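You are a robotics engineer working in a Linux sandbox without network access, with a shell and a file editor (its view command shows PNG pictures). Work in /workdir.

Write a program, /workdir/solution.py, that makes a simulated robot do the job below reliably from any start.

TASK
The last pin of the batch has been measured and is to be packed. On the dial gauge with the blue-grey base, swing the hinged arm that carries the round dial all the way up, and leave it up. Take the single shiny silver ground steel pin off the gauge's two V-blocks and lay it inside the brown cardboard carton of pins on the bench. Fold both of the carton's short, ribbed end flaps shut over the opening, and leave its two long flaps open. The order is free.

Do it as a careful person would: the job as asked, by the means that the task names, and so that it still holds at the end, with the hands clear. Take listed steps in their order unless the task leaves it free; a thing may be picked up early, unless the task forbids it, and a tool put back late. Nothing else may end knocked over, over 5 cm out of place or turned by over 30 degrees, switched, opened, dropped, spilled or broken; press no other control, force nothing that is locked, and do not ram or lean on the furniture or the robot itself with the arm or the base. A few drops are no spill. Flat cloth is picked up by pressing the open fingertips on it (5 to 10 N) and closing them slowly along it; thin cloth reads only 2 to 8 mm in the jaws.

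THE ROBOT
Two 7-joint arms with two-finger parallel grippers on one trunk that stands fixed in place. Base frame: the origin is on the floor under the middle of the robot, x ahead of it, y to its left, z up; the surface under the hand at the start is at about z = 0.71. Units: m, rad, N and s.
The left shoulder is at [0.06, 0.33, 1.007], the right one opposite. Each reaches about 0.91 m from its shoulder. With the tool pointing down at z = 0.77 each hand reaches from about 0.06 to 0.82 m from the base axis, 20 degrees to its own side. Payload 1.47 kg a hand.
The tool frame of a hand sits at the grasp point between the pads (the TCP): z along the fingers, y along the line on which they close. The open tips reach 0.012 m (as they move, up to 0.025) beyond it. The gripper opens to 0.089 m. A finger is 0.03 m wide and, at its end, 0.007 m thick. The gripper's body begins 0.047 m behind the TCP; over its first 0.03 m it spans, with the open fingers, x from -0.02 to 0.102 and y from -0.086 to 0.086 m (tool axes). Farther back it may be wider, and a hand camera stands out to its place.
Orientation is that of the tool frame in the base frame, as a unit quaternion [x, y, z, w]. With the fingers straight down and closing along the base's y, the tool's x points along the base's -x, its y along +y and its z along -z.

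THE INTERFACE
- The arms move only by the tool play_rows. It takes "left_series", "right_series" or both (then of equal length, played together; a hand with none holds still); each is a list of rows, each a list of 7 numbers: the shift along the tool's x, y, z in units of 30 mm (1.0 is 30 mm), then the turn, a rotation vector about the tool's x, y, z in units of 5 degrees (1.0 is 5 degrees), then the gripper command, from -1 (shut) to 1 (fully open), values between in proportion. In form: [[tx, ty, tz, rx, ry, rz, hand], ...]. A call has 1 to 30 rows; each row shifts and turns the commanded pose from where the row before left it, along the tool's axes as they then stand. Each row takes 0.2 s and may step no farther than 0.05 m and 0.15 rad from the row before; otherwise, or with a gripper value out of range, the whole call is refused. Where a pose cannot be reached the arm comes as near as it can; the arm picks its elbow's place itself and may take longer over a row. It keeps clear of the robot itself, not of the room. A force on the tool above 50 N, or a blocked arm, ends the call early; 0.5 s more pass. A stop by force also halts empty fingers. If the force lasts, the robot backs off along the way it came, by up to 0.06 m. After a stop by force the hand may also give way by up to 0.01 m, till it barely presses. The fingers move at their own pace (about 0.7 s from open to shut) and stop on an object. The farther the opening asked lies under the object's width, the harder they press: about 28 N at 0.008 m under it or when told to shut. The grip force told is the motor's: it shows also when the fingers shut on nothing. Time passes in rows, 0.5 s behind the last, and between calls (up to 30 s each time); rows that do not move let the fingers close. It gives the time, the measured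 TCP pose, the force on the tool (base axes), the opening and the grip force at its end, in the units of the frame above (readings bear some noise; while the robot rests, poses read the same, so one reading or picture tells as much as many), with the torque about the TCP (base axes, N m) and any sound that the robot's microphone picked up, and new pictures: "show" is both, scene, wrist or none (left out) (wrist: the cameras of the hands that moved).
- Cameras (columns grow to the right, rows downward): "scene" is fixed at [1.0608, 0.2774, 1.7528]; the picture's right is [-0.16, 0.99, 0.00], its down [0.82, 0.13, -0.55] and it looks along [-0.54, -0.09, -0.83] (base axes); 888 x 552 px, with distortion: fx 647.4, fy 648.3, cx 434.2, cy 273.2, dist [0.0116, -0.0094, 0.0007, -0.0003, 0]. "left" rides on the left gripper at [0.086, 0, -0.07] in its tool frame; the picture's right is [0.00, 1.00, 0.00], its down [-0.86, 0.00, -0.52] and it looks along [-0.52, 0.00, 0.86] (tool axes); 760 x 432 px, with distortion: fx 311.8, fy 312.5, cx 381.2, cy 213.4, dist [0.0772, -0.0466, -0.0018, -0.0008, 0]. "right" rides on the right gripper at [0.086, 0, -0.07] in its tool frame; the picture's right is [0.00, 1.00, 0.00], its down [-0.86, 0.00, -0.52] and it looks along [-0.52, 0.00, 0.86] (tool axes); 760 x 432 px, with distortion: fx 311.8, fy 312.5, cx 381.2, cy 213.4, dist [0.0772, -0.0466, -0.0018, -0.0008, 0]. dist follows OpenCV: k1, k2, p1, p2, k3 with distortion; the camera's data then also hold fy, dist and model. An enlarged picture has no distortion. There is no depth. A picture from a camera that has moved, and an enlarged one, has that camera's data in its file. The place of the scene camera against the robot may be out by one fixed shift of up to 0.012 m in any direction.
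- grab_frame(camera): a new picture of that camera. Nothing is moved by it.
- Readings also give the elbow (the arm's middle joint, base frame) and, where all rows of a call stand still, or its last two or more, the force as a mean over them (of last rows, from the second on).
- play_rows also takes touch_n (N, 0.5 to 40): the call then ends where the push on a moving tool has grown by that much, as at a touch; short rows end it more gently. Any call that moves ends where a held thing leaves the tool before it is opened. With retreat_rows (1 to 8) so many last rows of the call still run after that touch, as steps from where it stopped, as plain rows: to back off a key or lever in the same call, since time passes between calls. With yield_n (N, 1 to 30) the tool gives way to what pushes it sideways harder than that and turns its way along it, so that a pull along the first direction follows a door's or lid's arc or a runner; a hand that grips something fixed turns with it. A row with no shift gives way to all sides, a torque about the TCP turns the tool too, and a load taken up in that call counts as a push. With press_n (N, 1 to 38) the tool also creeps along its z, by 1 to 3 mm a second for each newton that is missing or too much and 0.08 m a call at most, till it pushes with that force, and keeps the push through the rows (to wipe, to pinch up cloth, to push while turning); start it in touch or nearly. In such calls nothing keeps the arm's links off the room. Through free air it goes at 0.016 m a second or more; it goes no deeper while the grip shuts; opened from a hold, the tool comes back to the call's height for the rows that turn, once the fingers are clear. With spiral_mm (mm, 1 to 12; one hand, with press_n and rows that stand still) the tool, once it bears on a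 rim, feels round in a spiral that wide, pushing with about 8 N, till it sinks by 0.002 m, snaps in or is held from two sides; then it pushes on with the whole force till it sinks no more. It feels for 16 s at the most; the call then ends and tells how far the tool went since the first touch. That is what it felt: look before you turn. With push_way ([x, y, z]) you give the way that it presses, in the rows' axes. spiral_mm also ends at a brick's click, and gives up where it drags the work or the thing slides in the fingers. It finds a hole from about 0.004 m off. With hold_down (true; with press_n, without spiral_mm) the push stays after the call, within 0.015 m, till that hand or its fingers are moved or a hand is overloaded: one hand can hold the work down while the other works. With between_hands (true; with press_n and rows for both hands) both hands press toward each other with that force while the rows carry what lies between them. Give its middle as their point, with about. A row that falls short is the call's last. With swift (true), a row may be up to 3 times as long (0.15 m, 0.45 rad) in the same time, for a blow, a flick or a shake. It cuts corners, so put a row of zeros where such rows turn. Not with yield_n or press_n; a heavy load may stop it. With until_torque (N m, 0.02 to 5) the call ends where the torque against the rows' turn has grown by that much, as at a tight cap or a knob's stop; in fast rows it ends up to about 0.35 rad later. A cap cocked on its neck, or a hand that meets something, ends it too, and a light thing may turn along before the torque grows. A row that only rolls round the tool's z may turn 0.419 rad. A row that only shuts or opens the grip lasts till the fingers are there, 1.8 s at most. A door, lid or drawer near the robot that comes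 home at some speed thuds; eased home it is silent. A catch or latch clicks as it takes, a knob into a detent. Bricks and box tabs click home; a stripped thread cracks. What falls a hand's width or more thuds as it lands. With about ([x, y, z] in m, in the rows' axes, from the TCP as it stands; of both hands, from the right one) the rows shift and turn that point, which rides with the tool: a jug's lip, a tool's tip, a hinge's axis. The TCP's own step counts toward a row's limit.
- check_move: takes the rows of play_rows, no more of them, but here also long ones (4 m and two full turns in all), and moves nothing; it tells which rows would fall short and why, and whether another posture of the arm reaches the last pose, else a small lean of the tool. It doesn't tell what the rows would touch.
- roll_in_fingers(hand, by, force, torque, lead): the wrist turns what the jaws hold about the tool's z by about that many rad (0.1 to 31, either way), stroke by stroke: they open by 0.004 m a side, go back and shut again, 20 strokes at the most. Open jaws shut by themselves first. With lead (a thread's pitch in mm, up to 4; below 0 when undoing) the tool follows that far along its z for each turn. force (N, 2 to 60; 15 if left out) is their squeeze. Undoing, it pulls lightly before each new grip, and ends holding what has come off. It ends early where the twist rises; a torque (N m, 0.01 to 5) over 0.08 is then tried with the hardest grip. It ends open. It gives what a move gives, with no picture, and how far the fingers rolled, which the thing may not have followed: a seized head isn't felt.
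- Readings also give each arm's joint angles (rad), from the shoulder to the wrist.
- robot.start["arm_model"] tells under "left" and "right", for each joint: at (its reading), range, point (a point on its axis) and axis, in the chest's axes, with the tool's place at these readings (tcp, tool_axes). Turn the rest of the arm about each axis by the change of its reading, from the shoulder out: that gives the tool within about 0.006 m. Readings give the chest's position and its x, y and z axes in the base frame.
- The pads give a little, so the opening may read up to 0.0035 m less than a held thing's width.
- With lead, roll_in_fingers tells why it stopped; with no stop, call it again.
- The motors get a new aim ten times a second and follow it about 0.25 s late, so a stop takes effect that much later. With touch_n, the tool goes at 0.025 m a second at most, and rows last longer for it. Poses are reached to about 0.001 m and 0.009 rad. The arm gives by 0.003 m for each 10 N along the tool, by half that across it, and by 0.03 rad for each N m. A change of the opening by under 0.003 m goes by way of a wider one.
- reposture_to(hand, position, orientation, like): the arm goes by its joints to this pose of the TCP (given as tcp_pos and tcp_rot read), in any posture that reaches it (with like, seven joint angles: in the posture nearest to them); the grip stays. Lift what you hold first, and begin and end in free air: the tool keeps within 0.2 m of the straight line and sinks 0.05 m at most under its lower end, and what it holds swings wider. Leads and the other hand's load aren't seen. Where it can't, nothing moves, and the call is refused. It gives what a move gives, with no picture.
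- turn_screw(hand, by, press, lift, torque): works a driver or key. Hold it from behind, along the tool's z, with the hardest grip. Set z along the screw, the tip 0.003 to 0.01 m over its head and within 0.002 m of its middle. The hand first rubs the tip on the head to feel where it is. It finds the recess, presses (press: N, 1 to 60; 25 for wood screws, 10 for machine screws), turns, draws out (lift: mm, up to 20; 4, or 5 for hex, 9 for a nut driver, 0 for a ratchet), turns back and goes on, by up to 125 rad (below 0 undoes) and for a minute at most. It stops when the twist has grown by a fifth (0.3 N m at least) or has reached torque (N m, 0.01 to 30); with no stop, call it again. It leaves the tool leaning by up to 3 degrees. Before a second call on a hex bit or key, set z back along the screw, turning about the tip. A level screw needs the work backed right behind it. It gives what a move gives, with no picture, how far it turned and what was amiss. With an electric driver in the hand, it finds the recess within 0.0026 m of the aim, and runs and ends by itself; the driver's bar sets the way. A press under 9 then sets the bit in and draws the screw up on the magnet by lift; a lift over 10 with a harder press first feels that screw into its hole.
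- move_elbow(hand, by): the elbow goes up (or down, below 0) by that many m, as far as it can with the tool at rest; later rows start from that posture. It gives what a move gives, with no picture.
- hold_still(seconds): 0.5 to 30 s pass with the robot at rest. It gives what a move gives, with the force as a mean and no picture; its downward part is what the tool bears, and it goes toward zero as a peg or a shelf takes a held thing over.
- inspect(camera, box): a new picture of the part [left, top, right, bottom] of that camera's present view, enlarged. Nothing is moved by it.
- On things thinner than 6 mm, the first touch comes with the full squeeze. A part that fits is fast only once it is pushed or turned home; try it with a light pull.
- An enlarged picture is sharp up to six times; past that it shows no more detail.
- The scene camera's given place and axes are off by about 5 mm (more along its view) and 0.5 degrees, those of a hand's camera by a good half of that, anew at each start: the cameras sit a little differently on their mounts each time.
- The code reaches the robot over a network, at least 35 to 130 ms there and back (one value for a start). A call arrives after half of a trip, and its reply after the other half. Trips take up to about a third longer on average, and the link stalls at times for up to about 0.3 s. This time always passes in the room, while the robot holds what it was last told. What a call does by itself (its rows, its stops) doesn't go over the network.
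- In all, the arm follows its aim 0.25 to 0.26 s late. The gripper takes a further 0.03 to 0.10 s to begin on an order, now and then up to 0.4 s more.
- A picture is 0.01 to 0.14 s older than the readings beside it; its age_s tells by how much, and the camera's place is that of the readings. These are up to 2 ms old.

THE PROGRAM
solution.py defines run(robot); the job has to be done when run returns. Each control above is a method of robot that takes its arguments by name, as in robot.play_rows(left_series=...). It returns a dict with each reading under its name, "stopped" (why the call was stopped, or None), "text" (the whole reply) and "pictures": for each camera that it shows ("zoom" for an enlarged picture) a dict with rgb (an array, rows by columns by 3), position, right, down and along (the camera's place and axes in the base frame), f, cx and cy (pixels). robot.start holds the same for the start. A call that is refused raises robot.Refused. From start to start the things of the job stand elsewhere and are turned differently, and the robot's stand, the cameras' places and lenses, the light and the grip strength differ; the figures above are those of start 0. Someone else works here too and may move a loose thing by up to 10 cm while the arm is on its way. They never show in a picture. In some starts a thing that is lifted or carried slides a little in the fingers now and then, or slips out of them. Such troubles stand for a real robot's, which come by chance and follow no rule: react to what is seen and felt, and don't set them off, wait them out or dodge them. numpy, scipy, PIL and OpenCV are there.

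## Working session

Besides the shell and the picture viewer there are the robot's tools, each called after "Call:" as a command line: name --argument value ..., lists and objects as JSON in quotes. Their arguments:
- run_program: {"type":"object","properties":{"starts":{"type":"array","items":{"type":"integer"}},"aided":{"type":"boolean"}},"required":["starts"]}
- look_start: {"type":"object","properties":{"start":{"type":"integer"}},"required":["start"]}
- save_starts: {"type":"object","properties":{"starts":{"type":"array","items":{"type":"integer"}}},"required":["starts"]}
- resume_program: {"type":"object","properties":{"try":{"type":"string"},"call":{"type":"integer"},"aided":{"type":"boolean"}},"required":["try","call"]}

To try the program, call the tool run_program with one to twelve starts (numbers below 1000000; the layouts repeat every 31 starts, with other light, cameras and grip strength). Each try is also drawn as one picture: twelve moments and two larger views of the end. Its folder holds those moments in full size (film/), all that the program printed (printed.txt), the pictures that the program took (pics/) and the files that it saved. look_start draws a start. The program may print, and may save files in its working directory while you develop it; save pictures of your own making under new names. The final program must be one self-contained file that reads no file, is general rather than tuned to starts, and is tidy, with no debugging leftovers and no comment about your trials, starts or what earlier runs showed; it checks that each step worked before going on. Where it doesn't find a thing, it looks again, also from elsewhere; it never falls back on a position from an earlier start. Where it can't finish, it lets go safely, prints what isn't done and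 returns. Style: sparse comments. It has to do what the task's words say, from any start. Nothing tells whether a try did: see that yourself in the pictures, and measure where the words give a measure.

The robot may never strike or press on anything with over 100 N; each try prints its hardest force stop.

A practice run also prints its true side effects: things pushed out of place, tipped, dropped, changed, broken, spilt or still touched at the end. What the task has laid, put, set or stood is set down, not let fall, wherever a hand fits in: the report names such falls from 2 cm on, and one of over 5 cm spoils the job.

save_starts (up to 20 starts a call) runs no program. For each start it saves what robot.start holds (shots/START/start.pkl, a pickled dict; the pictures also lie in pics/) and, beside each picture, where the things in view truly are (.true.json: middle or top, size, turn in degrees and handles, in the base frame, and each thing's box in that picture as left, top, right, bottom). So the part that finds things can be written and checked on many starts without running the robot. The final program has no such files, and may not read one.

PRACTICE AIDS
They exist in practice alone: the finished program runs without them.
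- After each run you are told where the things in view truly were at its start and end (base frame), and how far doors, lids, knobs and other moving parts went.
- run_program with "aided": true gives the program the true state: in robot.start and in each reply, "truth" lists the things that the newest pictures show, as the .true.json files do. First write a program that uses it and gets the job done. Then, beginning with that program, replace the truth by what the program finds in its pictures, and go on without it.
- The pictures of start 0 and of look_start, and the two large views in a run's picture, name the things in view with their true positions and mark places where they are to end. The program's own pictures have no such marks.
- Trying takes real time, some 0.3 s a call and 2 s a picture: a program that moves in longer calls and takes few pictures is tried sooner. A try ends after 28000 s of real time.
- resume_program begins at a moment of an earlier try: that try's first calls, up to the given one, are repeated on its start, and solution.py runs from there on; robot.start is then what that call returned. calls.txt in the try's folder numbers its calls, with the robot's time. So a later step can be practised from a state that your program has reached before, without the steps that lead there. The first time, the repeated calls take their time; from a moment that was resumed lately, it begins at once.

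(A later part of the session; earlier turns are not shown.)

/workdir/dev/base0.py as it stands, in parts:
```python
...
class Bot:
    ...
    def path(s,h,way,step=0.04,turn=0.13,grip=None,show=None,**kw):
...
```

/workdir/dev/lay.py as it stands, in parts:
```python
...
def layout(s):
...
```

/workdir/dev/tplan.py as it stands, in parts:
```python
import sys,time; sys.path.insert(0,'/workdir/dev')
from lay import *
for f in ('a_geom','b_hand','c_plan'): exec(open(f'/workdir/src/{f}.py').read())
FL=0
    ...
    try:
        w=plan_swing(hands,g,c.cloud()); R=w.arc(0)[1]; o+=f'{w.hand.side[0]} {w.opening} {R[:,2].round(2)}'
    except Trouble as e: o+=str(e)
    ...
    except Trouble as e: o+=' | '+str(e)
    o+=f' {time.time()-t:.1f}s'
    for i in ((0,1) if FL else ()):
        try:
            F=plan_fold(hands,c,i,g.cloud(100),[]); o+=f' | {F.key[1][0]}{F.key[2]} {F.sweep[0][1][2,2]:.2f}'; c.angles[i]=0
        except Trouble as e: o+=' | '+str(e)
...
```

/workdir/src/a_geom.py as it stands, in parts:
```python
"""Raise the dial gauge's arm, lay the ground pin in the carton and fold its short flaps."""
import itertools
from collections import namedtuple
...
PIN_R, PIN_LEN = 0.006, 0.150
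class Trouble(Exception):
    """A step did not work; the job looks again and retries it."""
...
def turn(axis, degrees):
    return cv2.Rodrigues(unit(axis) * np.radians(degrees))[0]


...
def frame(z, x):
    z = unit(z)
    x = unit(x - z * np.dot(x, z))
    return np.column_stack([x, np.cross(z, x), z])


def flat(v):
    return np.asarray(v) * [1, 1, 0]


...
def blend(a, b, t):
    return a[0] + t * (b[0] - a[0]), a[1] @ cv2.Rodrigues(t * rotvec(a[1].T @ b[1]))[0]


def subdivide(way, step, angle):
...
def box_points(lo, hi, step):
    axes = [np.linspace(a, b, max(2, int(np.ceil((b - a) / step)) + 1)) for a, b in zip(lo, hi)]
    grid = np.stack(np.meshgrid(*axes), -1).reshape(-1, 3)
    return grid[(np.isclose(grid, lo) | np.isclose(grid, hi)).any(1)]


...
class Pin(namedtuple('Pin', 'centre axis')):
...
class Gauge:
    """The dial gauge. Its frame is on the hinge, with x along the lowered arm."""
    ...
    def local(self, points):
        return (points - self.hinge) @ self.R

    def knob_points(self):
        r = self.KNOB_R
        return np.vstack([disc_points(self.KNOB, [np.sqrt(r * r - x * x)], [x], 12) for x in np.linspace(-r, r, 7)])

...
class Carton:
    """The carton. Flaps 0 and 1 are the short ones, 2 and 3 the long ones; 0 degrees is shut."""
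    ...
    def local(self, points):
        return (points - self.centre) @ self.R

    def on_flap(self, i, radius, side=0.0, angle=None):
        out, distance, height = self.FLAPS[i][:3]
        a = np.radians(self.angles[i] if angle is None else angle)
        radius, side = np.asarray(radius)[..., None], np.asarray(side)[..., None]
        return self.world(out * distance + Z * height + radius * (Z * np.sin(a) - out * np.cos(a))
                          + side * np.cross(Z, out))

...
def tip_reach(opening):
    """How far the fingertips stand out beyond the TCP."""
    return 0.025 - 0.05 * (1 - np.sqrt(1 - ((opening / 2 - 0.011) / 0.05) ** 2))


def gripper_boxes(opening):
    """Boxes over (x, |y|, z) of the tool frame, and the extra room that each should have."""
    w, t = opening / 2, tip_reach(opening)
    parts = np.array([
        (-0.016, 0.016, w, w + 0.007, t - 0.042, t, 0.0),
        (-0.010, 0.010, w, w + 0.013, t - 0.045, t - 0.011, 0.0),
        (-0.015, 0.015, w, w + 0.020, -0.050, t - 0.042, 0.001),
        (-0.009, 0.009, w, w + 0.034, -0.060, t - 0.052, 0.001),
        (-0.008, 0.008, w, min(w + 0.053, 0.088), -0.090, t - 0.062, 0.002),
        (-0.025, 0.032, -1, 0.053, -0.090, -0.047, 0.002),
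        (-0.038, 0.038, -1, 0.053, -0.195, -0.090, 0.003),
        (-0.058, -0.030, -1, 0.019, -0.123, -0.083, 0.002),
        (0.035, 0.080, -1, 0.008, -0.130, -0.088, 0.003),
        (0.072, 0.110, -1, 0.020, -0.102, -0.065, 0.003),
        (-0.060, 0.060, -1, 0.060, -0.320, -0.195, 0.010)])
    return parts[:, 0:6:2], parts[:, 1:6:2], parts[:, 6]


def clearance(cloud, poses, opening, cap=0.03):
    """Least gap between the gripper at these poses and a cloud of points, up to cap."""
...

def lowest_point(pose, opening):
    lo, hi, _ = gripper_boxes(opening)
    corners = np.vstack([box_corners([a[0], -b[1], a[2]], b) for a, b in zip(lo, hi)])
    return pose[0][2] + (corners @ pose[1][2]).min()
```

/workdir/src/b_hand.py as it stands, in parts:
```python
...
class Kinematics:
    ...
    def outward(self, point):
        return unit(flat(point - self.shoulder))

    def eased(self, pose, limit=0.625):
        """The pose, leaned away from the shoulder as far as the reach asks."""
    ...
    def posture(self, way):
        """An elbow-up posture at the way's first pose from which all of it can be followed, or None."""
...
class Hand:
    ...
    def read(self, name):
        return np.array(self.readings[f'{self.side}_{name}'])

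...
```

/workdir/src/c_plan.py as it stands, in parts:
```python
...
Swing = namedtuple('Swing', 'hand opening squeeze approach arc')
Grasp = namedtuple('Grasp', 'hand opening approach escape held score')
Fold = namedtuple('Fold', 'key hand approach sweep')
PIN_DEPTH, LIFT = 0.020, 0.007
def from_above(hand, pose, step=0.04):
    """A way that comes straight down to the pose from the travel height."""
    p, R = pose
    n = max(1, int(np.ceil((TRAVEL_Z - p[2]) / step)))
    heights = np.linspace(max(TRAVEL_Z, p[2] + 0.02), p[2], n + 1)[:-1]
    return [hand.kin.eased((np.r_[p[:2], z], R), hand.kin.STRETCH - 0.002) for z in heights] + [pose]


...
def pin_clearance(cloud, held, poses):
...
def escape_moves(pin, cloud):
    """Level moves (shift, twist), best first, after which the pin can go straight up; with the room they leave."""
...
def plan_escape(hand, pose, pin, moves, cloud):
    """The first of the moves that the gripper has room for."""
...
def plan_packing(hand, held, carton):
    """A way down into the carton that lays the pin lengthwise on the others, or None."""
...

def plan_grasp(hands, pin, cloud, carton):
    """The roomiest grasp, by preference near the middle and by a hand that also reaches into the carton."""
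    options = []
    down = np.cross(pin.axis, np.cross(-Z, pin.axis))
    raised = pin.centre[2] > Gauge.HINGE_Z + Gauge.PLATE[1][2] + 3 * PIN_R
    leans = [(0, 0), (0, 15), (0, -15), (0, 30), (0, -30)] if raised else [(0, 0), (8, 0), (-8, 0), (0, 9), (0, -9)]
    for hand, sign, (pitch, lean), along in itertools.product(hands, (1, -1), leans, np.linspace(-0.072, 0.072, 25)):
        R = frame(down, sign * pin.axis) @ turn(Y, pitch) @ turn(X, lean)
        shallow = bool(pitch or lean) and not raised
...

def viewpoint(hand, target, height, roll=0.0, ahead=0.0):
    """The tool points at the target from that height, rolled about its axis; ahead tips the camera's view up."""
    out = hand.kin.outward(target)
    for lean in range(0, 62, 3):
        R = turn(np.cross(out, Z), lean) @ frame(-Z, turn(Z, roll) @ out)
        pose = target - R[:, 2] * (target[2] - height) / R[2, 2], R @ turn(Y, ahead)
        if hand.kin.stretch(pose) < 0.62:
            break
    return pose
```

View /workdir/pics/m.png

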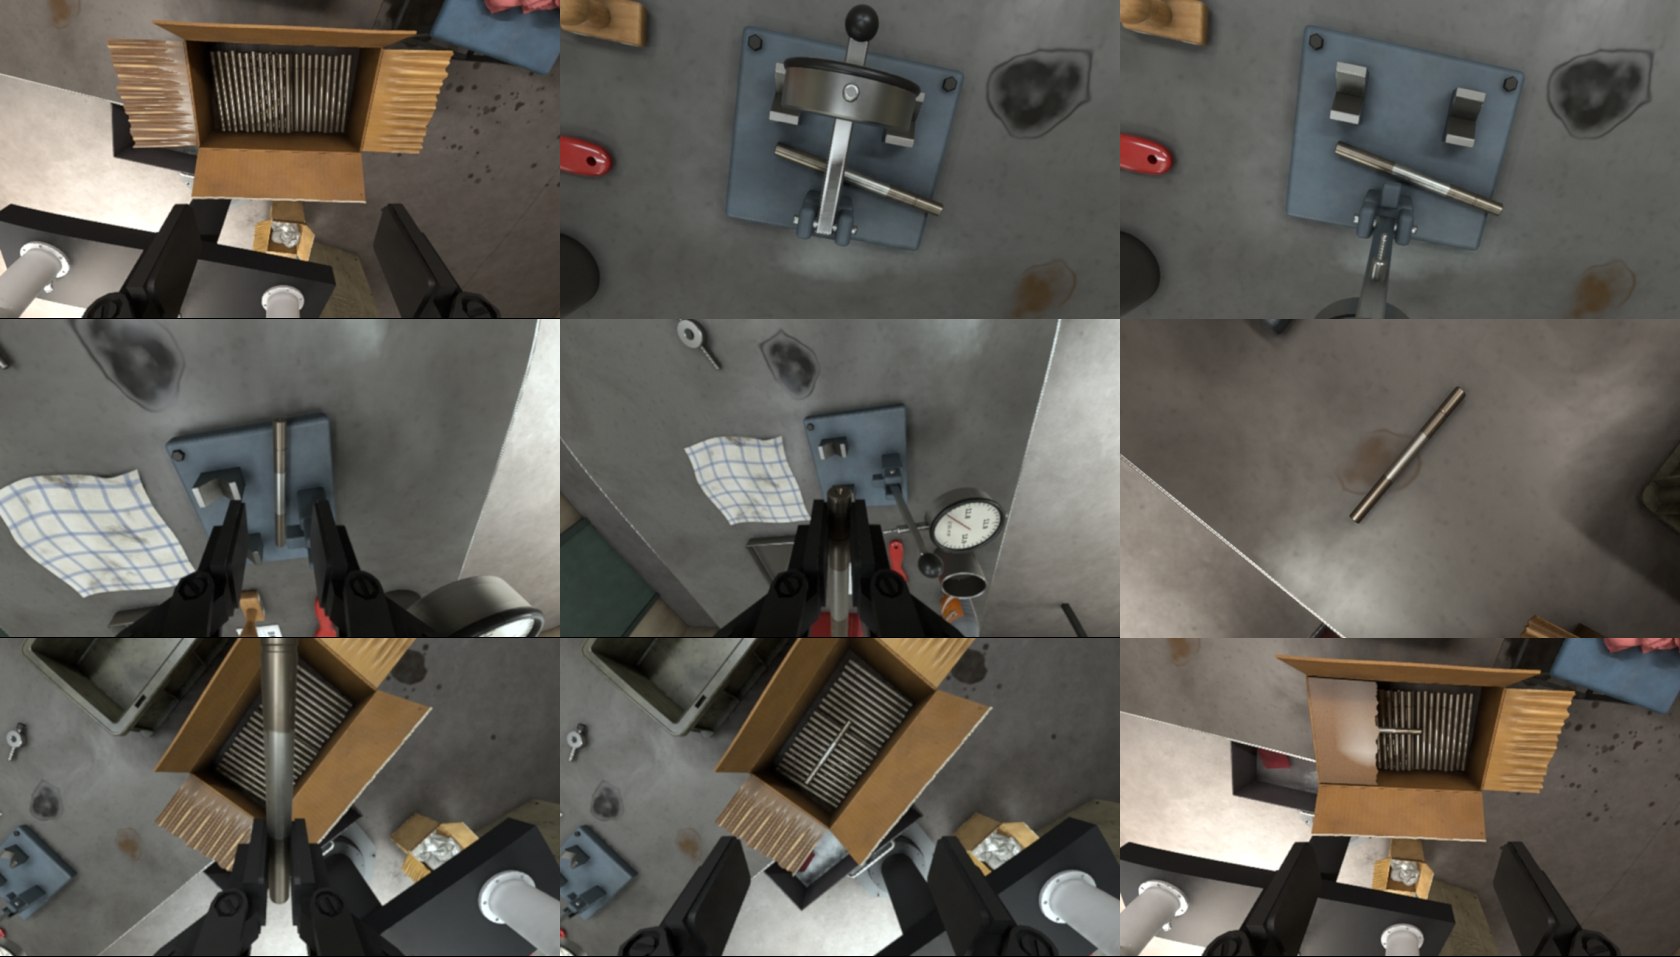

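```bash
cd /workdir/src; python3 - <<'E'
s=open('c_plan.py').read()
s=s.replace("'hand opening approach escape held score'","'hand opening approach feed escape held score'")
a=s.index('def plan_grasp'); b=s.index('def viewpoint')
s=s[:a]+'''def grasp_poses(hands, pin, cloud, raised):
    """Collision-free grasps as (gap, cost, hand, pose, opening, distance from the pin's middle)."""
    down = np.cross(pin.axis, np.cross(-Z, pin.axis))
    leans = [(0, 0), (0, 15), (0, -15), (0, 30), (0, -30)] if raised else [(0, 0), (8, 0), (-8, 0), (0, 9), (0, -9)]
    spots = np.linspace(-0.036, 0.036, 13) if raised else np.linspace(-0.072, 0.072, 25)
    for hand, sign, (pitch, lean), along in itertools.product(hands, (1, -1), leans, spots):
        R = frame(down, sign * pin.axis) @ turn(Y, pitch) @ turn(X, lean)
        shallow = bool(pitch or lean) and not raised
        depth = PIN_DEPTH + 0.002 * shallow - 0.004 * raised
        pose = pin.centre + along * pin.axis - depth * R[:, 2], R
        stretch = hand.kin.stretch(pose)
        if stretch > hand.kin.STRETCH or (shallow and abs(along) > 0.055):
            continue
        cost = 0.03 * abs(along) + 0.006 * shallow + 2e-5 * abs(lean) + 0.08 * max(stretch - 0.62, 0) \\
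            + 0.0003 * (1 - R[:, 0] @ hand.kin.outward(pose[0]))
        for opening in (0.022,) if shallow and lean else (0.022, 0.027, 0.034):
            gap = min(clearance(cloud, [pose], opening), opening / 2 - PIN_R, 0.009)
            if gap > 0:
                yield gap, cost, hand, pose, opening, along


def plan_grasp(hands, pin, cloud, gauge, carton):
    """The roomiest grasp, by preference one with which that hand also reaches into the carton.

    The pin sags when it is held near an end. There it is first drawn along its axis and then gripped anew.
    """
    raised = gauge.local(pin.centre)[2] > gauge.PLATE[1][2] + 3 * PIN_R
    itself = Pin(np.zeros(3), pin.axis)

    @functools.lru_cache(None)
    def after_feeding(feed):
        fed = Pin(pin.centre + feed * pin.axis, pin.axis)
        gaps = [pin_clearance(cloud, itself, [(c, np.eye(3))]) for c in (pin.centre, fed.centre)]
        falls = gauge.on_plate(pin.centre) and not gauge.on_plate(fed.centre, 0.010)
        if feed and (raised or falls or gaps[1] < min(gaps[0] - 0.001, 0.002)):
            return fed, []
        return fed, escape_moves(fed, cloud)

    options = []
    for gap, cost, hand, pose, opening, along in grasp_poses(hands, pin, cloud, raised):
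        feeds = [along - np.sign(along) * left for left in (0, 0.012, 0.024) if left < abs(along) - 0.02]
        for feed in feeds + [0.0] * int(abs(along) < 0.037):
            extra = 0.002 * bool(feed) + 0.05 * abs(along - feed) + 0.4 * max(abs(along - feed) - 0.025, 0)
            options.append((gap, cost + extra, hand, pose, opening, round(feed, 3)))
    best, best_score, packs = None, -np.inf, {}
    for gap, cost, hand, pose, opening, feed in sorted(options, key=lambda o: o[1] - o[0]):
        if gap - cost + 0.008 <= best_score:
            break
        fed, moves = after_feeding(feed)
        if not moves or gap - cost + moves[0][0] <= best_score:
            continue
        held = Pin((fed.centre - pose[0]) @ pose[1], pin.axis @ pose[1])
        key = hand.side, *np.round(held.centre, 3), *np.round(held.axis * np.sign(held.axis[0]), 2)
        if key not in packs:
            packs[key] = plan_packing(hand, held, carton) is not None
        cost += 0 if packs[key] else 0.004
        approach = from_above(hand, pose)
        drawn = [(pose[0] + feed * pin.axis, pose[1])] if feed else []
        gap = min(gap, clearance(cloud, subdivide(approach, 0.012, 0.1), opening),
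                  clearance(cloud, subdivide([pose] + drawn, 0.012, 0.1), opening))
        if gap <= 0 or gap - cost + moves[0][0] <= best_score:
            continue
        room, escape = plan_escape(hand, pose, fed, moves, cloud)
        if gap - cost + room > best_score and hand.kin.posture(approach + drawn + escape) is not None:
            best_score = gap - cost + room
            best = Grasp(hand, opening, approach, feed * pin.axis, escape, held, best_score)
    return best


def plan_fold(hands, carton, i, others, failed):
    """The shut fingers go under the flap, lift it and sweep it over to just short of shut."""
    cloud = np.vstack([carton.cloud(without=i), others])
    out = carton.R @ carton.FLAPS[i][0]
    length, half = carton.FLAPS[i][3:]
    start, radius, options = carton.angles[i] + 21, length - 0.024, []
    for hand, bearing, lean, roll in itertools.product(
            hands, (0, 30, -30, 60, -60, 90, -90, 115, -115), (48, 38), (0, 180)):
        key = i, hand.side, bearing
        back = turn(Z, bearing) @ out
        first = frame(-Z * np.cos(np.radians(lean)) - back * np.sin(np.radians(lean)), Z)
        edge = np.sign(bearing) * (half - 0.026) * min(1, abs(bearing) / 60)

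        def pose(angle):
            tip = carton.on_flap(i, radius, np.interp(angle, [90, 150], [0, edge]), angle)
            last = hand.kin.eased((tip + 0.024 * Z, frame(-Z, out if roll else -out)), 0.632)
            R = blend((tip, first), last, np.interp(angle, [65, 165], [1, 0]))[1]
            return tip - tip_reach(0) * R[:, 2], R
        under = pose(start)
        entry = under[0] + 0.06 * back * np.interp(start, [120, 170], [0.3, 1]), under[1]
        stretch = max(hand.kin.stretch(under), hand.kin.stretch(entry))
        if stretch > hand.kin.STRETCH or abs(abs(bearing) - roll) > 120:
            continue
        cost = abs(bearing) / 100 + (lean < 45) * 0.3 + abs(abs(bearing) - roll) / 900 + 2 * failed.count(key) \\
            + 0.3 * stretch + 12 * max(stretch - 0.59, 0)
        sweep = [pose(a) for a in np.linspace(start, 14, 2 + int(start / 12))]
        options.append((cost, Fold(key, hand, from_above(hand, entry) + [under], sweep)))
    with_flap = np.vstack([carton.cloud(), others])
    for need in (0.016, 0.006):
        for _, fold in sorted(options, key=lambda o: o[0]):
            p, R = fold.sweep[-1]
            sweep = fold.sweep + [(p - 0.018 * Z, R)]
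            if clearance(cloud, sweep, 0.0) > need and clearance(with_flap, fold.approach[:-1], 0.0) > need \\
                    and fold.hand.kin.posture(fold.approach + sweep) is not None:
                return fold
    raise Trouble('no hand can get under a short flap')


'''+s[b:]
open('c_plan.py','w').write(s)
s=open('a_geom.py').read()
s=s.replace("import itertools","import functools\nimport itertools")
s=s.replace("""    def knob_points(self):""","""    def on_plate(self, point, margin=0.0):
        p, (lo, hi) = self.local(point)[:2], np.array(self.PLATE)[:, :2]
        return bool(((p > lo + margin) & (p < hi - margin)).all())

    def knob_points(self):""")
a=s.index('def lowest_point'); s=s[:a].rstrip()+'\n\n'
s=s.replace("def gripper_boxes","""def trunk_cloud():
    \"\"\"The robot's own mast, arm bases and mounting plate.\"\"\"
    boxes = [([-0.03, -0.03, 0.74], [0.03, 0.03, 1.3]), ([0.10, -0.45, 0.72], [0.17, 0.45, 0.75])]
    boxes += [([0.0, y - 0.07, 0.74], [0.13, y + 0.07, 1.08]) for y in (-0.33, 0.33)]
    return np.vstack([box_points(*b, 0.03) for b in boxes])


def gripper_boxes""")
open('a_geom.py','w').write(s)
s=open('../dev/tplan.py').read()
a=s.index('    try:\n        cl='); b=s.index("    o+=f' {time")
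s=s[:a]+'''    for ang in (100,0):
        cl=np.vstack([g.cloud(ang),c.cloud()])
        if s==2 and ang: continue
        G=plan_grasp(hands,pin,cl,g,c)
        if G is None: o+=' | none'; continue
        way=plan_packing(G.hand,G.held,c)
        o+=f' | {G.score*1000:.0f} {G.hand.side[0]} w{G.opening*1000:.0f} x{G.held.centre[0]*1000:.0f} f{np.linalg.norm(G.feed)*1000:.0f} z{G.approach[-1][1][2,2]:.2f} gap{1000*clearance(cl,subdivide(G.approach,.01,.1),G.opening):.0f} e{1000*np.linalg.norm(flat(G.escape[1][0]-G.escape[0][0])):.0f} '+('RELAY' if way is None else '')
'''+s[b:]
s=s.replace('FL=0','FL=1').replace("i,g.cloud(100),[])","i,np.vstack([g.cloud(100),trunk_cloud()]),[])").replace(" {F.sweep[0][1][2,2]:.2f}","").replace("{w.opening} {R[:,2].round(2)}","{w.opening}").replace("    o+=f' {time.time()-t:.1f}s'\n","")
open('../dev/tplan.py','w').write(s)
E
python3 ../dev/tplan.py
```

```text
0: l 0.044 | 13 l w34 x-12 f42 z-1.00 gap10 e6  | 5 l w22 x-24 f36 z-1.00 gap2 e6  | l0 | r0 2.6s
1: l 0.044 | 17 l w34 x0 f0 z-1.00 gap19 e0  | none | r0 | l0 1.4s
2: l 0.044 | 2 l w22 x36 f0 z-0.87 gap4 e0  | l0 | r0 1.1s
3: l 0.044 | 12 l w34 x-12 f42 z-1.00 gap14 e30  | 11 l w34 x-24 f36 z-1.00 gap11 e30  | l30 | r0 2.8s
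4: l 0.089 | none | none | r0 | l0 3.2s
5: l 0.044 | 17 l w34 x0 f0 z-1.00 gap19 e0  | none | l30 | r0 1.3s
6: l 0.044 | 12 l w27 x0 f36 z-1.00 gap7 e6  | none | r0 | l0 2.0s
7: l 0.089 | 13 l w34 x-12 f36 z-1.00 gap13 e6  | 12 l w34 x-12 f42 z-1.00 gap14 e30  | l30 | r0 2.6s
8: l 0.044 | 14 l w27 x12 f0 z-1.00 gap7 e0  | 7 l w22 x24 f0 z-1.00 gap1 e0  | l0 | r0 2.3s
9: l 0.089 | -1 r w22 x24 f30 z-0.99 gap2 e25  | 12 r w34 x-12 f36 z-1.00 gap15 e25  | no hand can get under a short flap | r30 4.8s
10: l 0.044 | 13 l w34 x0 f48 z-1.00 gap9 e6  | 13 l w34 x0 f48 z-1.00 gap11 e30  | r-90 | l-90 2.5s
11: l 0.044 | 17 l w34 x0 f0 z-1.00 gap19 e0  | none | r0 | l0 1.4s
12: l 0.044 | 17 l w34 x0 f0 z-1.00 gap19 e0  | none | r0 | l30 1.4s
13: l 0.044 | 14 l w27 x-6 f0 z-1.00 gap8 e1  | none | l0 | r0 1.8s
14: l 0.044 | 17 l w34 x0 f0 z-1.00 gap19 e0  | none | r0 | l0 1.4s
15: l 0.044 | 17 l w34 x0 f0 z-1.00 gap19 e0  | none | l0 | r0 1.4s
16: l 0.089 | 11 l w34 x-12 f60 z-1.00 gap9 e31  | none | r-30 | l0 2.4s
17: l 0.044 | 17 l w34 x0 f0 z-1.00 gap19 e0  | none | l0 | r0 1.4s
18: l 0.044 | 17 l w34 x0 f0 z-1.00 gap19 e0  | none | l0 | r0 1.4s
19: l 0.044 | 17 l w34 x0 f0 z-1.00 gap19 e0  | none | l0 | r0 1.3s
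20: l 0.044 | 10 l w22 x0 f0 z-1.00 gap3 e14  | none | l0 | r0 1.8s
21: l 0.089 | 8 l w34 x0 f54 z-1.00 gap10 e14 RELAY | 8 l w34 x12 f48 z-1.00 gap13 e30 RELAY | l0 | r-30 6.0s
22: l 0.044 | 13 l w34 x-12 f36 z-1.00 gap10 e0  | 12 l w34 x-12 f42 z-1.00 gap11 e30  | l0 | r0 2.5s
23: l 0.044 | 12 l w34 x-12 f54 z-1.00 gap10 e30  | 5 l w22 x-12 f60 z-1.00 gap3 e30  | r-30 | l0 2.8s
24: l 0.089 | 9 l w27 x30 f0 z-1.00 gap5 e0  | -2 l w22 x36 f0 z-0.99 gap4 e0  | l0 | r0 5.6s
25: l 0.044 | 12 l w34 x-12 f54 z-1.00 gap10 e2  | 10 l w34 x-24 f48 z-1.00 gap8 e30  | r0 | l0 2.7s
26: l 0.044 | 17 l w34 x0 f0 z-1.00 gap19 e0  | none | l30 | r0 1.4s
27: l 0.044 | 12 l w34 x-12 f54 z-1.00 gap12 e6  | none | r0 | l0 2.1s
28: l 0.044 | 17 l w34 x0 f0 z-1.00 gap19 e0  | none | l0 | r0 1.5s
29: l 0.044 | 17 l w34 x0 f0 z-1.00 gap19 e0  | none | r0 | l0 1.5s
30: l 0.044 | 7 l w22 x24 f0 z-1.00 gap1 e0  | -2 l w22 x30 f0 z-0.99 gap1 e0  | r0 | l0 7.8s
```

```bash
cd /workdir/src; python3 - <<'E'
s=open('c_plan.py').read()
s=s.replace("(shallow and abs(along) > 0.055)","(pitch and abs(along) > 0.055)")
s=s.replace("0.4 * max(abs(along - feed) - 0.025, 0)","0.3 * max(abs(along - feed) - 0.025 - 0.011 * raised, 0)")
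s=s.replace("""        drawn = [(pose[0] + feed * pin.axis, pose[1])] if feed else []
""","""        count = int(np.ceil(abs(feed) / 0.031))
        strokes = [(pose[0] + feed / count * pin.axis, pose[1]) for _ in range(count)]
        drawn = strokes[:1]
""").replace("approach, feed * pin.axis, escape","approach, strokes, escape").replace("approach feed escape","approach strokes escape")
open('c_plan.py','w').write(s)
s=open('../dev/tplan.py').read()
s=s.replace("f{np.linalg.norm(G.feed)*1000:.0f}","f{len(G.strokes)}")
open('../dev/tplan.py','w').write(s)
E
python3 ../dev/tplan.py 2 4 20 24 30; cat > ../dev/t.py <<'E'
import sys,time; sys.path.insert(0,'/workdir/dev')
from lay import *
src=''.join(open(f'/workdir/src/{f}.py').read() for f in ('a_geom','b_hand','c_plan'))
src=src.replace("            if clearance(cloud, sweep, 0.0) > need","            if need<0.01: print(fold.key,round(clearance(cloud,sweep,0.),3),round(clearance(with_flap, fold.approach[:-1], 0.0),3),round(max(map(fold.hand.kin.stretch,fold.approach+sweep)),3),fold.hand.kin.posture(fold.approach[:1]),fold.hand.kin.posture(sweep[:1]),fold.hand.kin.posture(sweep[-1:]))\n            if clearance(cloud, sweep, 0.0) > need")
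exec(src)
np.set_printoptions(precision=1,suppress=True)
s=9;L=layout(s); d=start(s); hands=[Hand(None,h,d) for h in('left','right')]
g=Gauge(*L['gauge']); c=Carton(L['carton'][0],L['carton'][1],np.degrees(L['carton'][2]),[170,178,136,99]); pin=Pin(*L['pin'])
plan_fold(hands,c,0,trunk_cloud(),[])
E
python3 ../dev/t.py 2>&1 | head -20
```

```text
2: l 0.044 | 7 l w22 x36 f0 z-0.87 gap4 e0  | l0 | r0 1.4s
4: l 0.089 | 1 l w22 x-12 f2 z-0.99 gap7 e39  | none | r0 | l0 3.6s
20: l 0.044 | 10 l w22 x0 f0 z-1.00 gap3 e14  | none | l0 | r0 2.0s
24: l 0.089 | 9 l w27 x30 f0 z-1.00 gap5 e0  | -1 l w22 x36 f0 z-0.99 gap4 e0  | l0 | r0 5.9s
30: l 0.044 | 7 l w22 x30 f0 z-1.00 gap3 e0  | -1 l w22 x30 f0 z-0.99 gap1 e0  | r0 | l0 8.5s
(0, 'right', 115) -0.022 -0.016 0.563 [ 0.2  0.6 -0.1  1.4 -0.9  1.1  1.7] [ 0.2  0.9 -0.2  1.4 -0.9  0.8  1.9] [-0.3  0.5  0.   1.7 -0.   0.9 -0.3]
(0, 'right', 115) -0.022 -0.016 0.616 [ 0.2  0.6 -0.1  1.4 -0.9  1.1  1.7] [ 0.2  0.9 -0.2  1.4 -0.9  0.8  1.9] [-0.2  0.5 -0.1  1.7  0.   0.9  2.8]
(0, 'right', 115) 0.001 -0.019 0.576 [ 0.2  0.6 -0.1  1.3 -0.7  1.1  1.5] [ 0.1  0.8 -0.1  1.4 -0.7  0.8  1.7] [-0.3  0.5  0.   1.7 -0.   0.9 -0.3]
(0, 'right', 115) 0.001 -0.019 0.616 [ 0.2  0.6 -0.1  1.3 -0.7  1.1  1.5] [ 0.1  0.8 -0.1  1.4 -0.7  0.8  1.7] [-0.2  0.5 -0.1  1.7  0.   0.9  2.8]
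Traceback (most recent call last):
  File "/workdir/src/../dev/t.py", line 9, in <module>
    plan_fold(hands,c,0,trunk_cloud(),[])
    ~~~~~~~~~^^^^^^^^^^^^^^^^^^^^^^^^^^^^
  File "<string>", line 616, in plan_fold
Trouble: no hand can get under a short flap
```

```bash
cd /workdir; ls; ls src dev runs; wc -l src/* dev/*.py; cat src/a_geom.py
```

```text
dev
pics
runs
shots
solution.py
src
start0
tab.py
dev:
base0.py
base1.py
cam.py
dv.py
e1.py
e2.py
e3.py
job_aided.py
kin.py
lay.py
mont.py
t.py
tplan.py

runs:
002_start1
004_start1
005_start22
006_start22
007_start1
007_start21

src:
a_geom.py
b_hand.py
c_plan.py
  237 src/a_geom.py
  159 src/b_hand.py
  231 src/c_plan.py
   51 dev/base0.py
   16 dev/base1.py
   17 dev/cam.py
   16 dev/dv.py
   13 dev/e1.py
   20 dev/e2.py
   31 dev/e3.py
  100 dev/job_aided.py
   36 dev/kin.py
   16 dev/lay.py
   14 dev/mont.py
    9 dev/t.py
   24 dev/tplan.py
  990 total
"""Raise the dial gauge's arm, lay the ground pin in the carton and fold its short flaps."""
import functools
import itertools
from collections import namedtuple

import cv2
import numpy as np
from scipy.optimize import least_squares, minimize
from scipy.spatial.transform import Rotation

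X, Y, Z = np.eye(3)
BENCH_Z = 0.710
TRAVEL_Z = 1.00
PIN_R, PIN_LEN = 0.006, 0.150


class Trouble(Exception):
    """A step did not work; the job looks again and retries it."""


# ---------------------------------------------------------------- geometry

def unit(v):
    v = np.asarray(v, float)
    return v / np.linalg.norm(v, axis=-1, keepdims=True)


def turn(axis, degrees):
    return cv2.Rodrigues(unit(axis) * np.radians(degrees))[0]


def rotvec(R):
    return Rotation.from_matrix(R).as_rotvec()


def frame(z, x):
    z = unit(z)
    x = unit(x - z * np.dot(x, z))
    return np.column_stack([x, np.cross(z, x), z])


def flat(v):
    return np.asarray(v) * [1, 1, 0]


def heading(degrees):
    return np.array([np.cos(np.radians(degrees)), np.sin(np.radians(degrees)), 0.0])


def blend(a, b, t):
    return a[0] + t * (b[0] - a[0]), a[1] @ cv2.Rodrigues(t * rotvec(a[1].T @ b[1]))[0]


def subdivide(way, step, angle):
    out = [way[0]]
    for a, b in zip(way, way[1:]):
        n = max(np.linalg.norm(b[0] - a[0]) / step, np.linalg.norm(rotvec(a[1].T @ b[1])) / angle)
        n = max(1, int(np.ceil(n)))
        out += [blend(a, b, (i + 1) / n) for i in range(n)]
    return out


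def box_points(lo, hi, step):
    axes = [np.linspace(a, b, max(2, int(np.ceil((b - a) / step)) + 1)) for a, b in zip(lo, hi)]
    grid = np.stack(np.meshgrid(*axes), -1).reshape(-1, 3)
    return grid[(np.isclose(grid, lo) | np.isclose(grid, hi)).any(1)]


def box_corners(lo, hi):
    return np.array(list(itertools.product(*zip(lo, hi))))


def disc_points(centre, radii, offsets, count):
    """Rings about the x axis."""
    return np.array([np.add(centre, [x, r * np.cos(a), r * np.sin(a)]) for x in offsets for r in radii
                     for a in np.linspace(0, 2 * np.pi, count, endpoint=False)])


def box_distance(points, lo, hi):
    d = np.maximum(lo - points, points - hi)
    return np.linalg.norm(np.maximum(d, 0), axis=-1) + np.minimum(d.max(-1), 0)


# ---------------------------------------------------------------- the things of the job

class Pin(namedtuple('Pin', 'centre axis')):
    def line(self, count=31):
        return self.centre + np.linspace(-0.5, 0.5, count)[:, None] * PIN_LEN * self.axis

    def cloud(self):
        ring = disc_points([0, 0, 0], [PIN_R], np.linspace(-0.5, 0.5, 26) * PIN_LEN, 6)
        return self.centre + ring @ frame(np.cross(self.axis, np.cross(Z, self.axis)), self.axis).T


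class Gauge:
    """The dial gauge. Its frame is on the hinge, with x along the lowered arm."""
    HINGE_Z, UP = 0.792, 100.0
    PLATE = ([-0.020, -0.0875, -0.082], [0.130, 0.0875, -0.060])
    POST = [([-0.015, -0.021, -0.060], [0.015, 0.021, -0.008]),
            ([-0.012, -0.022, -0.008], [0.012, 0.022, 0.013]),
            ([0.012, -0.008, -0.021], [0.029, 0.008, -0.004])]
    BLOCKS = [([0.064, y, -0.060], [0.106, y + 0.020, -0.030]) for y in (-0.055, 0.035)]
    BAR = ([0.0, -0.006, -0.004], [0.124, 0.006, 0.004])
    STEM = ([0.080, -0.004, -0.030], [0.090, 0.004, 0.018])
    CAP = ([0.081, -0.004, 0.086], [0.091, 0.004, 0.098])
    KNOB, KNOB_R = np.array([0.133, 0.0, 0.002]), 0.011
    DIAL, DIAL_R = np.array([0.087, 0.0, 0.052]), 0.036

    def __init__(self, x, y, yaw):
        self.pose = np.array([x, y, yaw])
        self.hinge = np.array([x, y, self.HINGE_Z])
        self.R = turn(Z, yaw)

    def fixed(self, points):
        return self.hinge + np.asarray(points) @ self.R.T

    def swung(self, points, angle):
        return self.fixed(np.asarray(points) @ turn(-Y, angle).T)

    def local(self, points):
        return (points - self.hinge) @ self.R

    def on_plate(self, point, margin=0.0):
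        p, (lo, hi) = self.local(point)[:2], np.array(self.PLATE)[:, :2]
        return bool(((p > lo + margin) & (p < hi - margin)).all())

    def knob_points(self):
        r = self.KNOB_R
        return np.vstack([disc_points(self.KNOB, [np.sqrt(r * r - x * x)], [x], 12) for x in np.linspace(-r, r, 7)])

    def dial_points(self):
        return np.vstack([disc_points(self.DIAL, [self.DIAL_R], np.linspace(-0.012, 0.012, 5), 40),
                          disc_points(self.DIAL, [0.009, 0.018, 0.027], [-0.012, 0.012], 20)])

    def cloud(self, angle, without=None):
        moving = [box_points(*b, 0.005) for b in (self.BAR, self.STEM, self.CAP)]
        moving += [p for name, p in (('knob', self.knob_points()), ('dial', self.dial_points())) if name != without]
        still = [box_points(*b, 0.005) for b in self.POST + self.BLOCKS]
        return np.vstack([self.swung(np.vstack(moving), angle), self.fixed(np.vstack(still))])

    def plate_cloud(self):
        lo, hi = self.PLATE
        return self.fixed(box_points([lo[0], lo[1], hi[2] - 1e-4], hi, 0.006))


class Carton:
    """The carton. Flaps 0 and 1 are the short ones, 2 and 3 the long ones; 0 degrees is shut."""
    HALF = np.array([0.146, 0.087])
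    RIM_Z, FILL_Z = 0.820, 0.736
    SHORT_FLAPS = (0, 1)
    # outward direction, hinge distance, hinge height, length, half width
    FLAPS = [(-X, 0.144, 0.818, 0.102, 0.080), (X, 0.144, 0.818, 0.102, 0.080),
             (-Y, 0.085, 0.822, 0.088, 0.144), (Y, 0.085, 0.822, 0.088, 0.144)]

    def __init__(self, x, y, yaw, angles):
        self.pose = np.array([x, y, yaw])
        self.centre = np.array([x, y, 0.0])
        self.R = turn(Z, yaw)
        self.angles = np.array(angles, float)

    def world(self, points):
        return self.centre + np.asarray(points) @ self.R.T

    def local(self, points):
        return (points - self.centre) @ self.R

    def on_flap(self, i, radius, side=0.0, angle=None):
        out, distance, height = self.FLAPS[i][:3]
        a = np.radians(self.angles[i] if angle is None else angle)
        radius, side = np.asarray(radius)[..., None], np.asarray(side)[..., None]
        return self.world(out * distance + Z * height + radius * (Z * np.sin(a) - out * np.cos(a))
                          + side * np.cross(Z, out))

    def flap_corners(self, i, angle=None):
        length, half = self.FLAPS[i][3:]
        return self.on_flap(i, [0, length, length, 0], [-half, -half, half, half], angle)

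    def cloud(self, without=None):
        parts = []
        for half in (self.HALF, self.HALF - 0.005):
            p = box_points([*-half, BENCH_Z], [*half, self.RIM_Z], 0.012)
            parts.append(self.world(p[np.isclose(np.abs(p[:, :2]), half).any(1)]))
        for i, (_, _, _, length, half) in enumerate(self.FLAPS):
            if i != without:
                r, s = np.meshgrid(np.linspace(0, length, 9), np.linspace(-half, half, int(half / 0.005)))
                parts.append(self.on_flap(i, r.ravel(), s.ravel()))
        return np.vstack(parts)

    def holds(self, point):
        p = self.local(point)
        return bool((np.abs(p[:2]) < self.HALF).all() and p[2] < self.RIM_Z)


# ---------------------------------------------------------------- the gripper's shape

def tip_reach(opening):
    """How far the fingertips stand out beyond the TCP."""
    return 0.025 - 0.05 * (1 - np.sqrt(1 - ((opening / 2 - 0.011) / 0.05) ** 2))


def trunk_cloud():
    """The robot's own mast, arm bases and mounting plate."""
    boxes = [([-0.03, -0.03, 0.74], [0.03, 0.03, 1.3]), ([0.10, -0.45, 0.72], [0.17, 0.45, 0.75])]
    boxes += [([0.0, y - 0.07, 0.74], [0.13, y + 0.07, 1.08]) for y in (-0.33, 0.33)]
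    return np.vstack([box_points(*b, 0.03) for b in boxes])


def gripper_boxes(opening):
    """Boxes over (x, |y|, z) of the tool frame, and the extra room that each should have."""
    w, t = opening / 2, tip_reach(opening)
    parts = np.array([
        (-0.016, 0.016, w, w + 0.007, t - 0.042, t, 0.0),
        (-0.010, 0.010, w, w + 0.013, t - 0.045, t - 0.011, 0.0),
        (-0.015, 0.015, w, w + 0.020, -0.050, t - 0.042, 0.001),
        (-0.009, 0.009, w, w + 0.034, -0.060, t - 0.052, 0.001),
        (-0.008, 0.008, w, min(w + 0.053, 0.088), -0.090, t - 0.062, 0.002),
        (-0.025, 0.032, -1, 0.053, -0.090, -0.047, 0.002),
        (-0.038, 0.038, -1, 0.053, -0.195, -0.090, 0.003),
        (-0.058, -0.030, -1, 0.019, -0.123, -0.083, 0.002),
        (0.035, 0.080, -1, 0.008, -0.130, -0.088, 0.003),
        (0.072, 0.110, -1, 0.020, -0.102, -0.065, 0.003),
        (-0.060, 0.060, -1, 0.060, -0.320, -0.195, 0.010)])
    return parts[:, 0:6:2], parts[:, 1:6:2], parts[:, 6]


def clearance(cloud, poses, opening, cap=0.03):
    """Least gap between the gripper at these poses and a cloud of points, up to cap."""
    lo, hi, room = gripper_boxes(opening)
    least = cap
    for p, R in poses:
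        local = (cloud - p) @ R
        local[:, 1] = np.abs(local[:, 1])
        local = local[((local > lo.min(0) - cap) & (local < hi.max(0) + cap)).all(1)]
        if len(local):
            least = min(least, (box_distance(local[:, None], lo, hi) - room).min())
    return least
```

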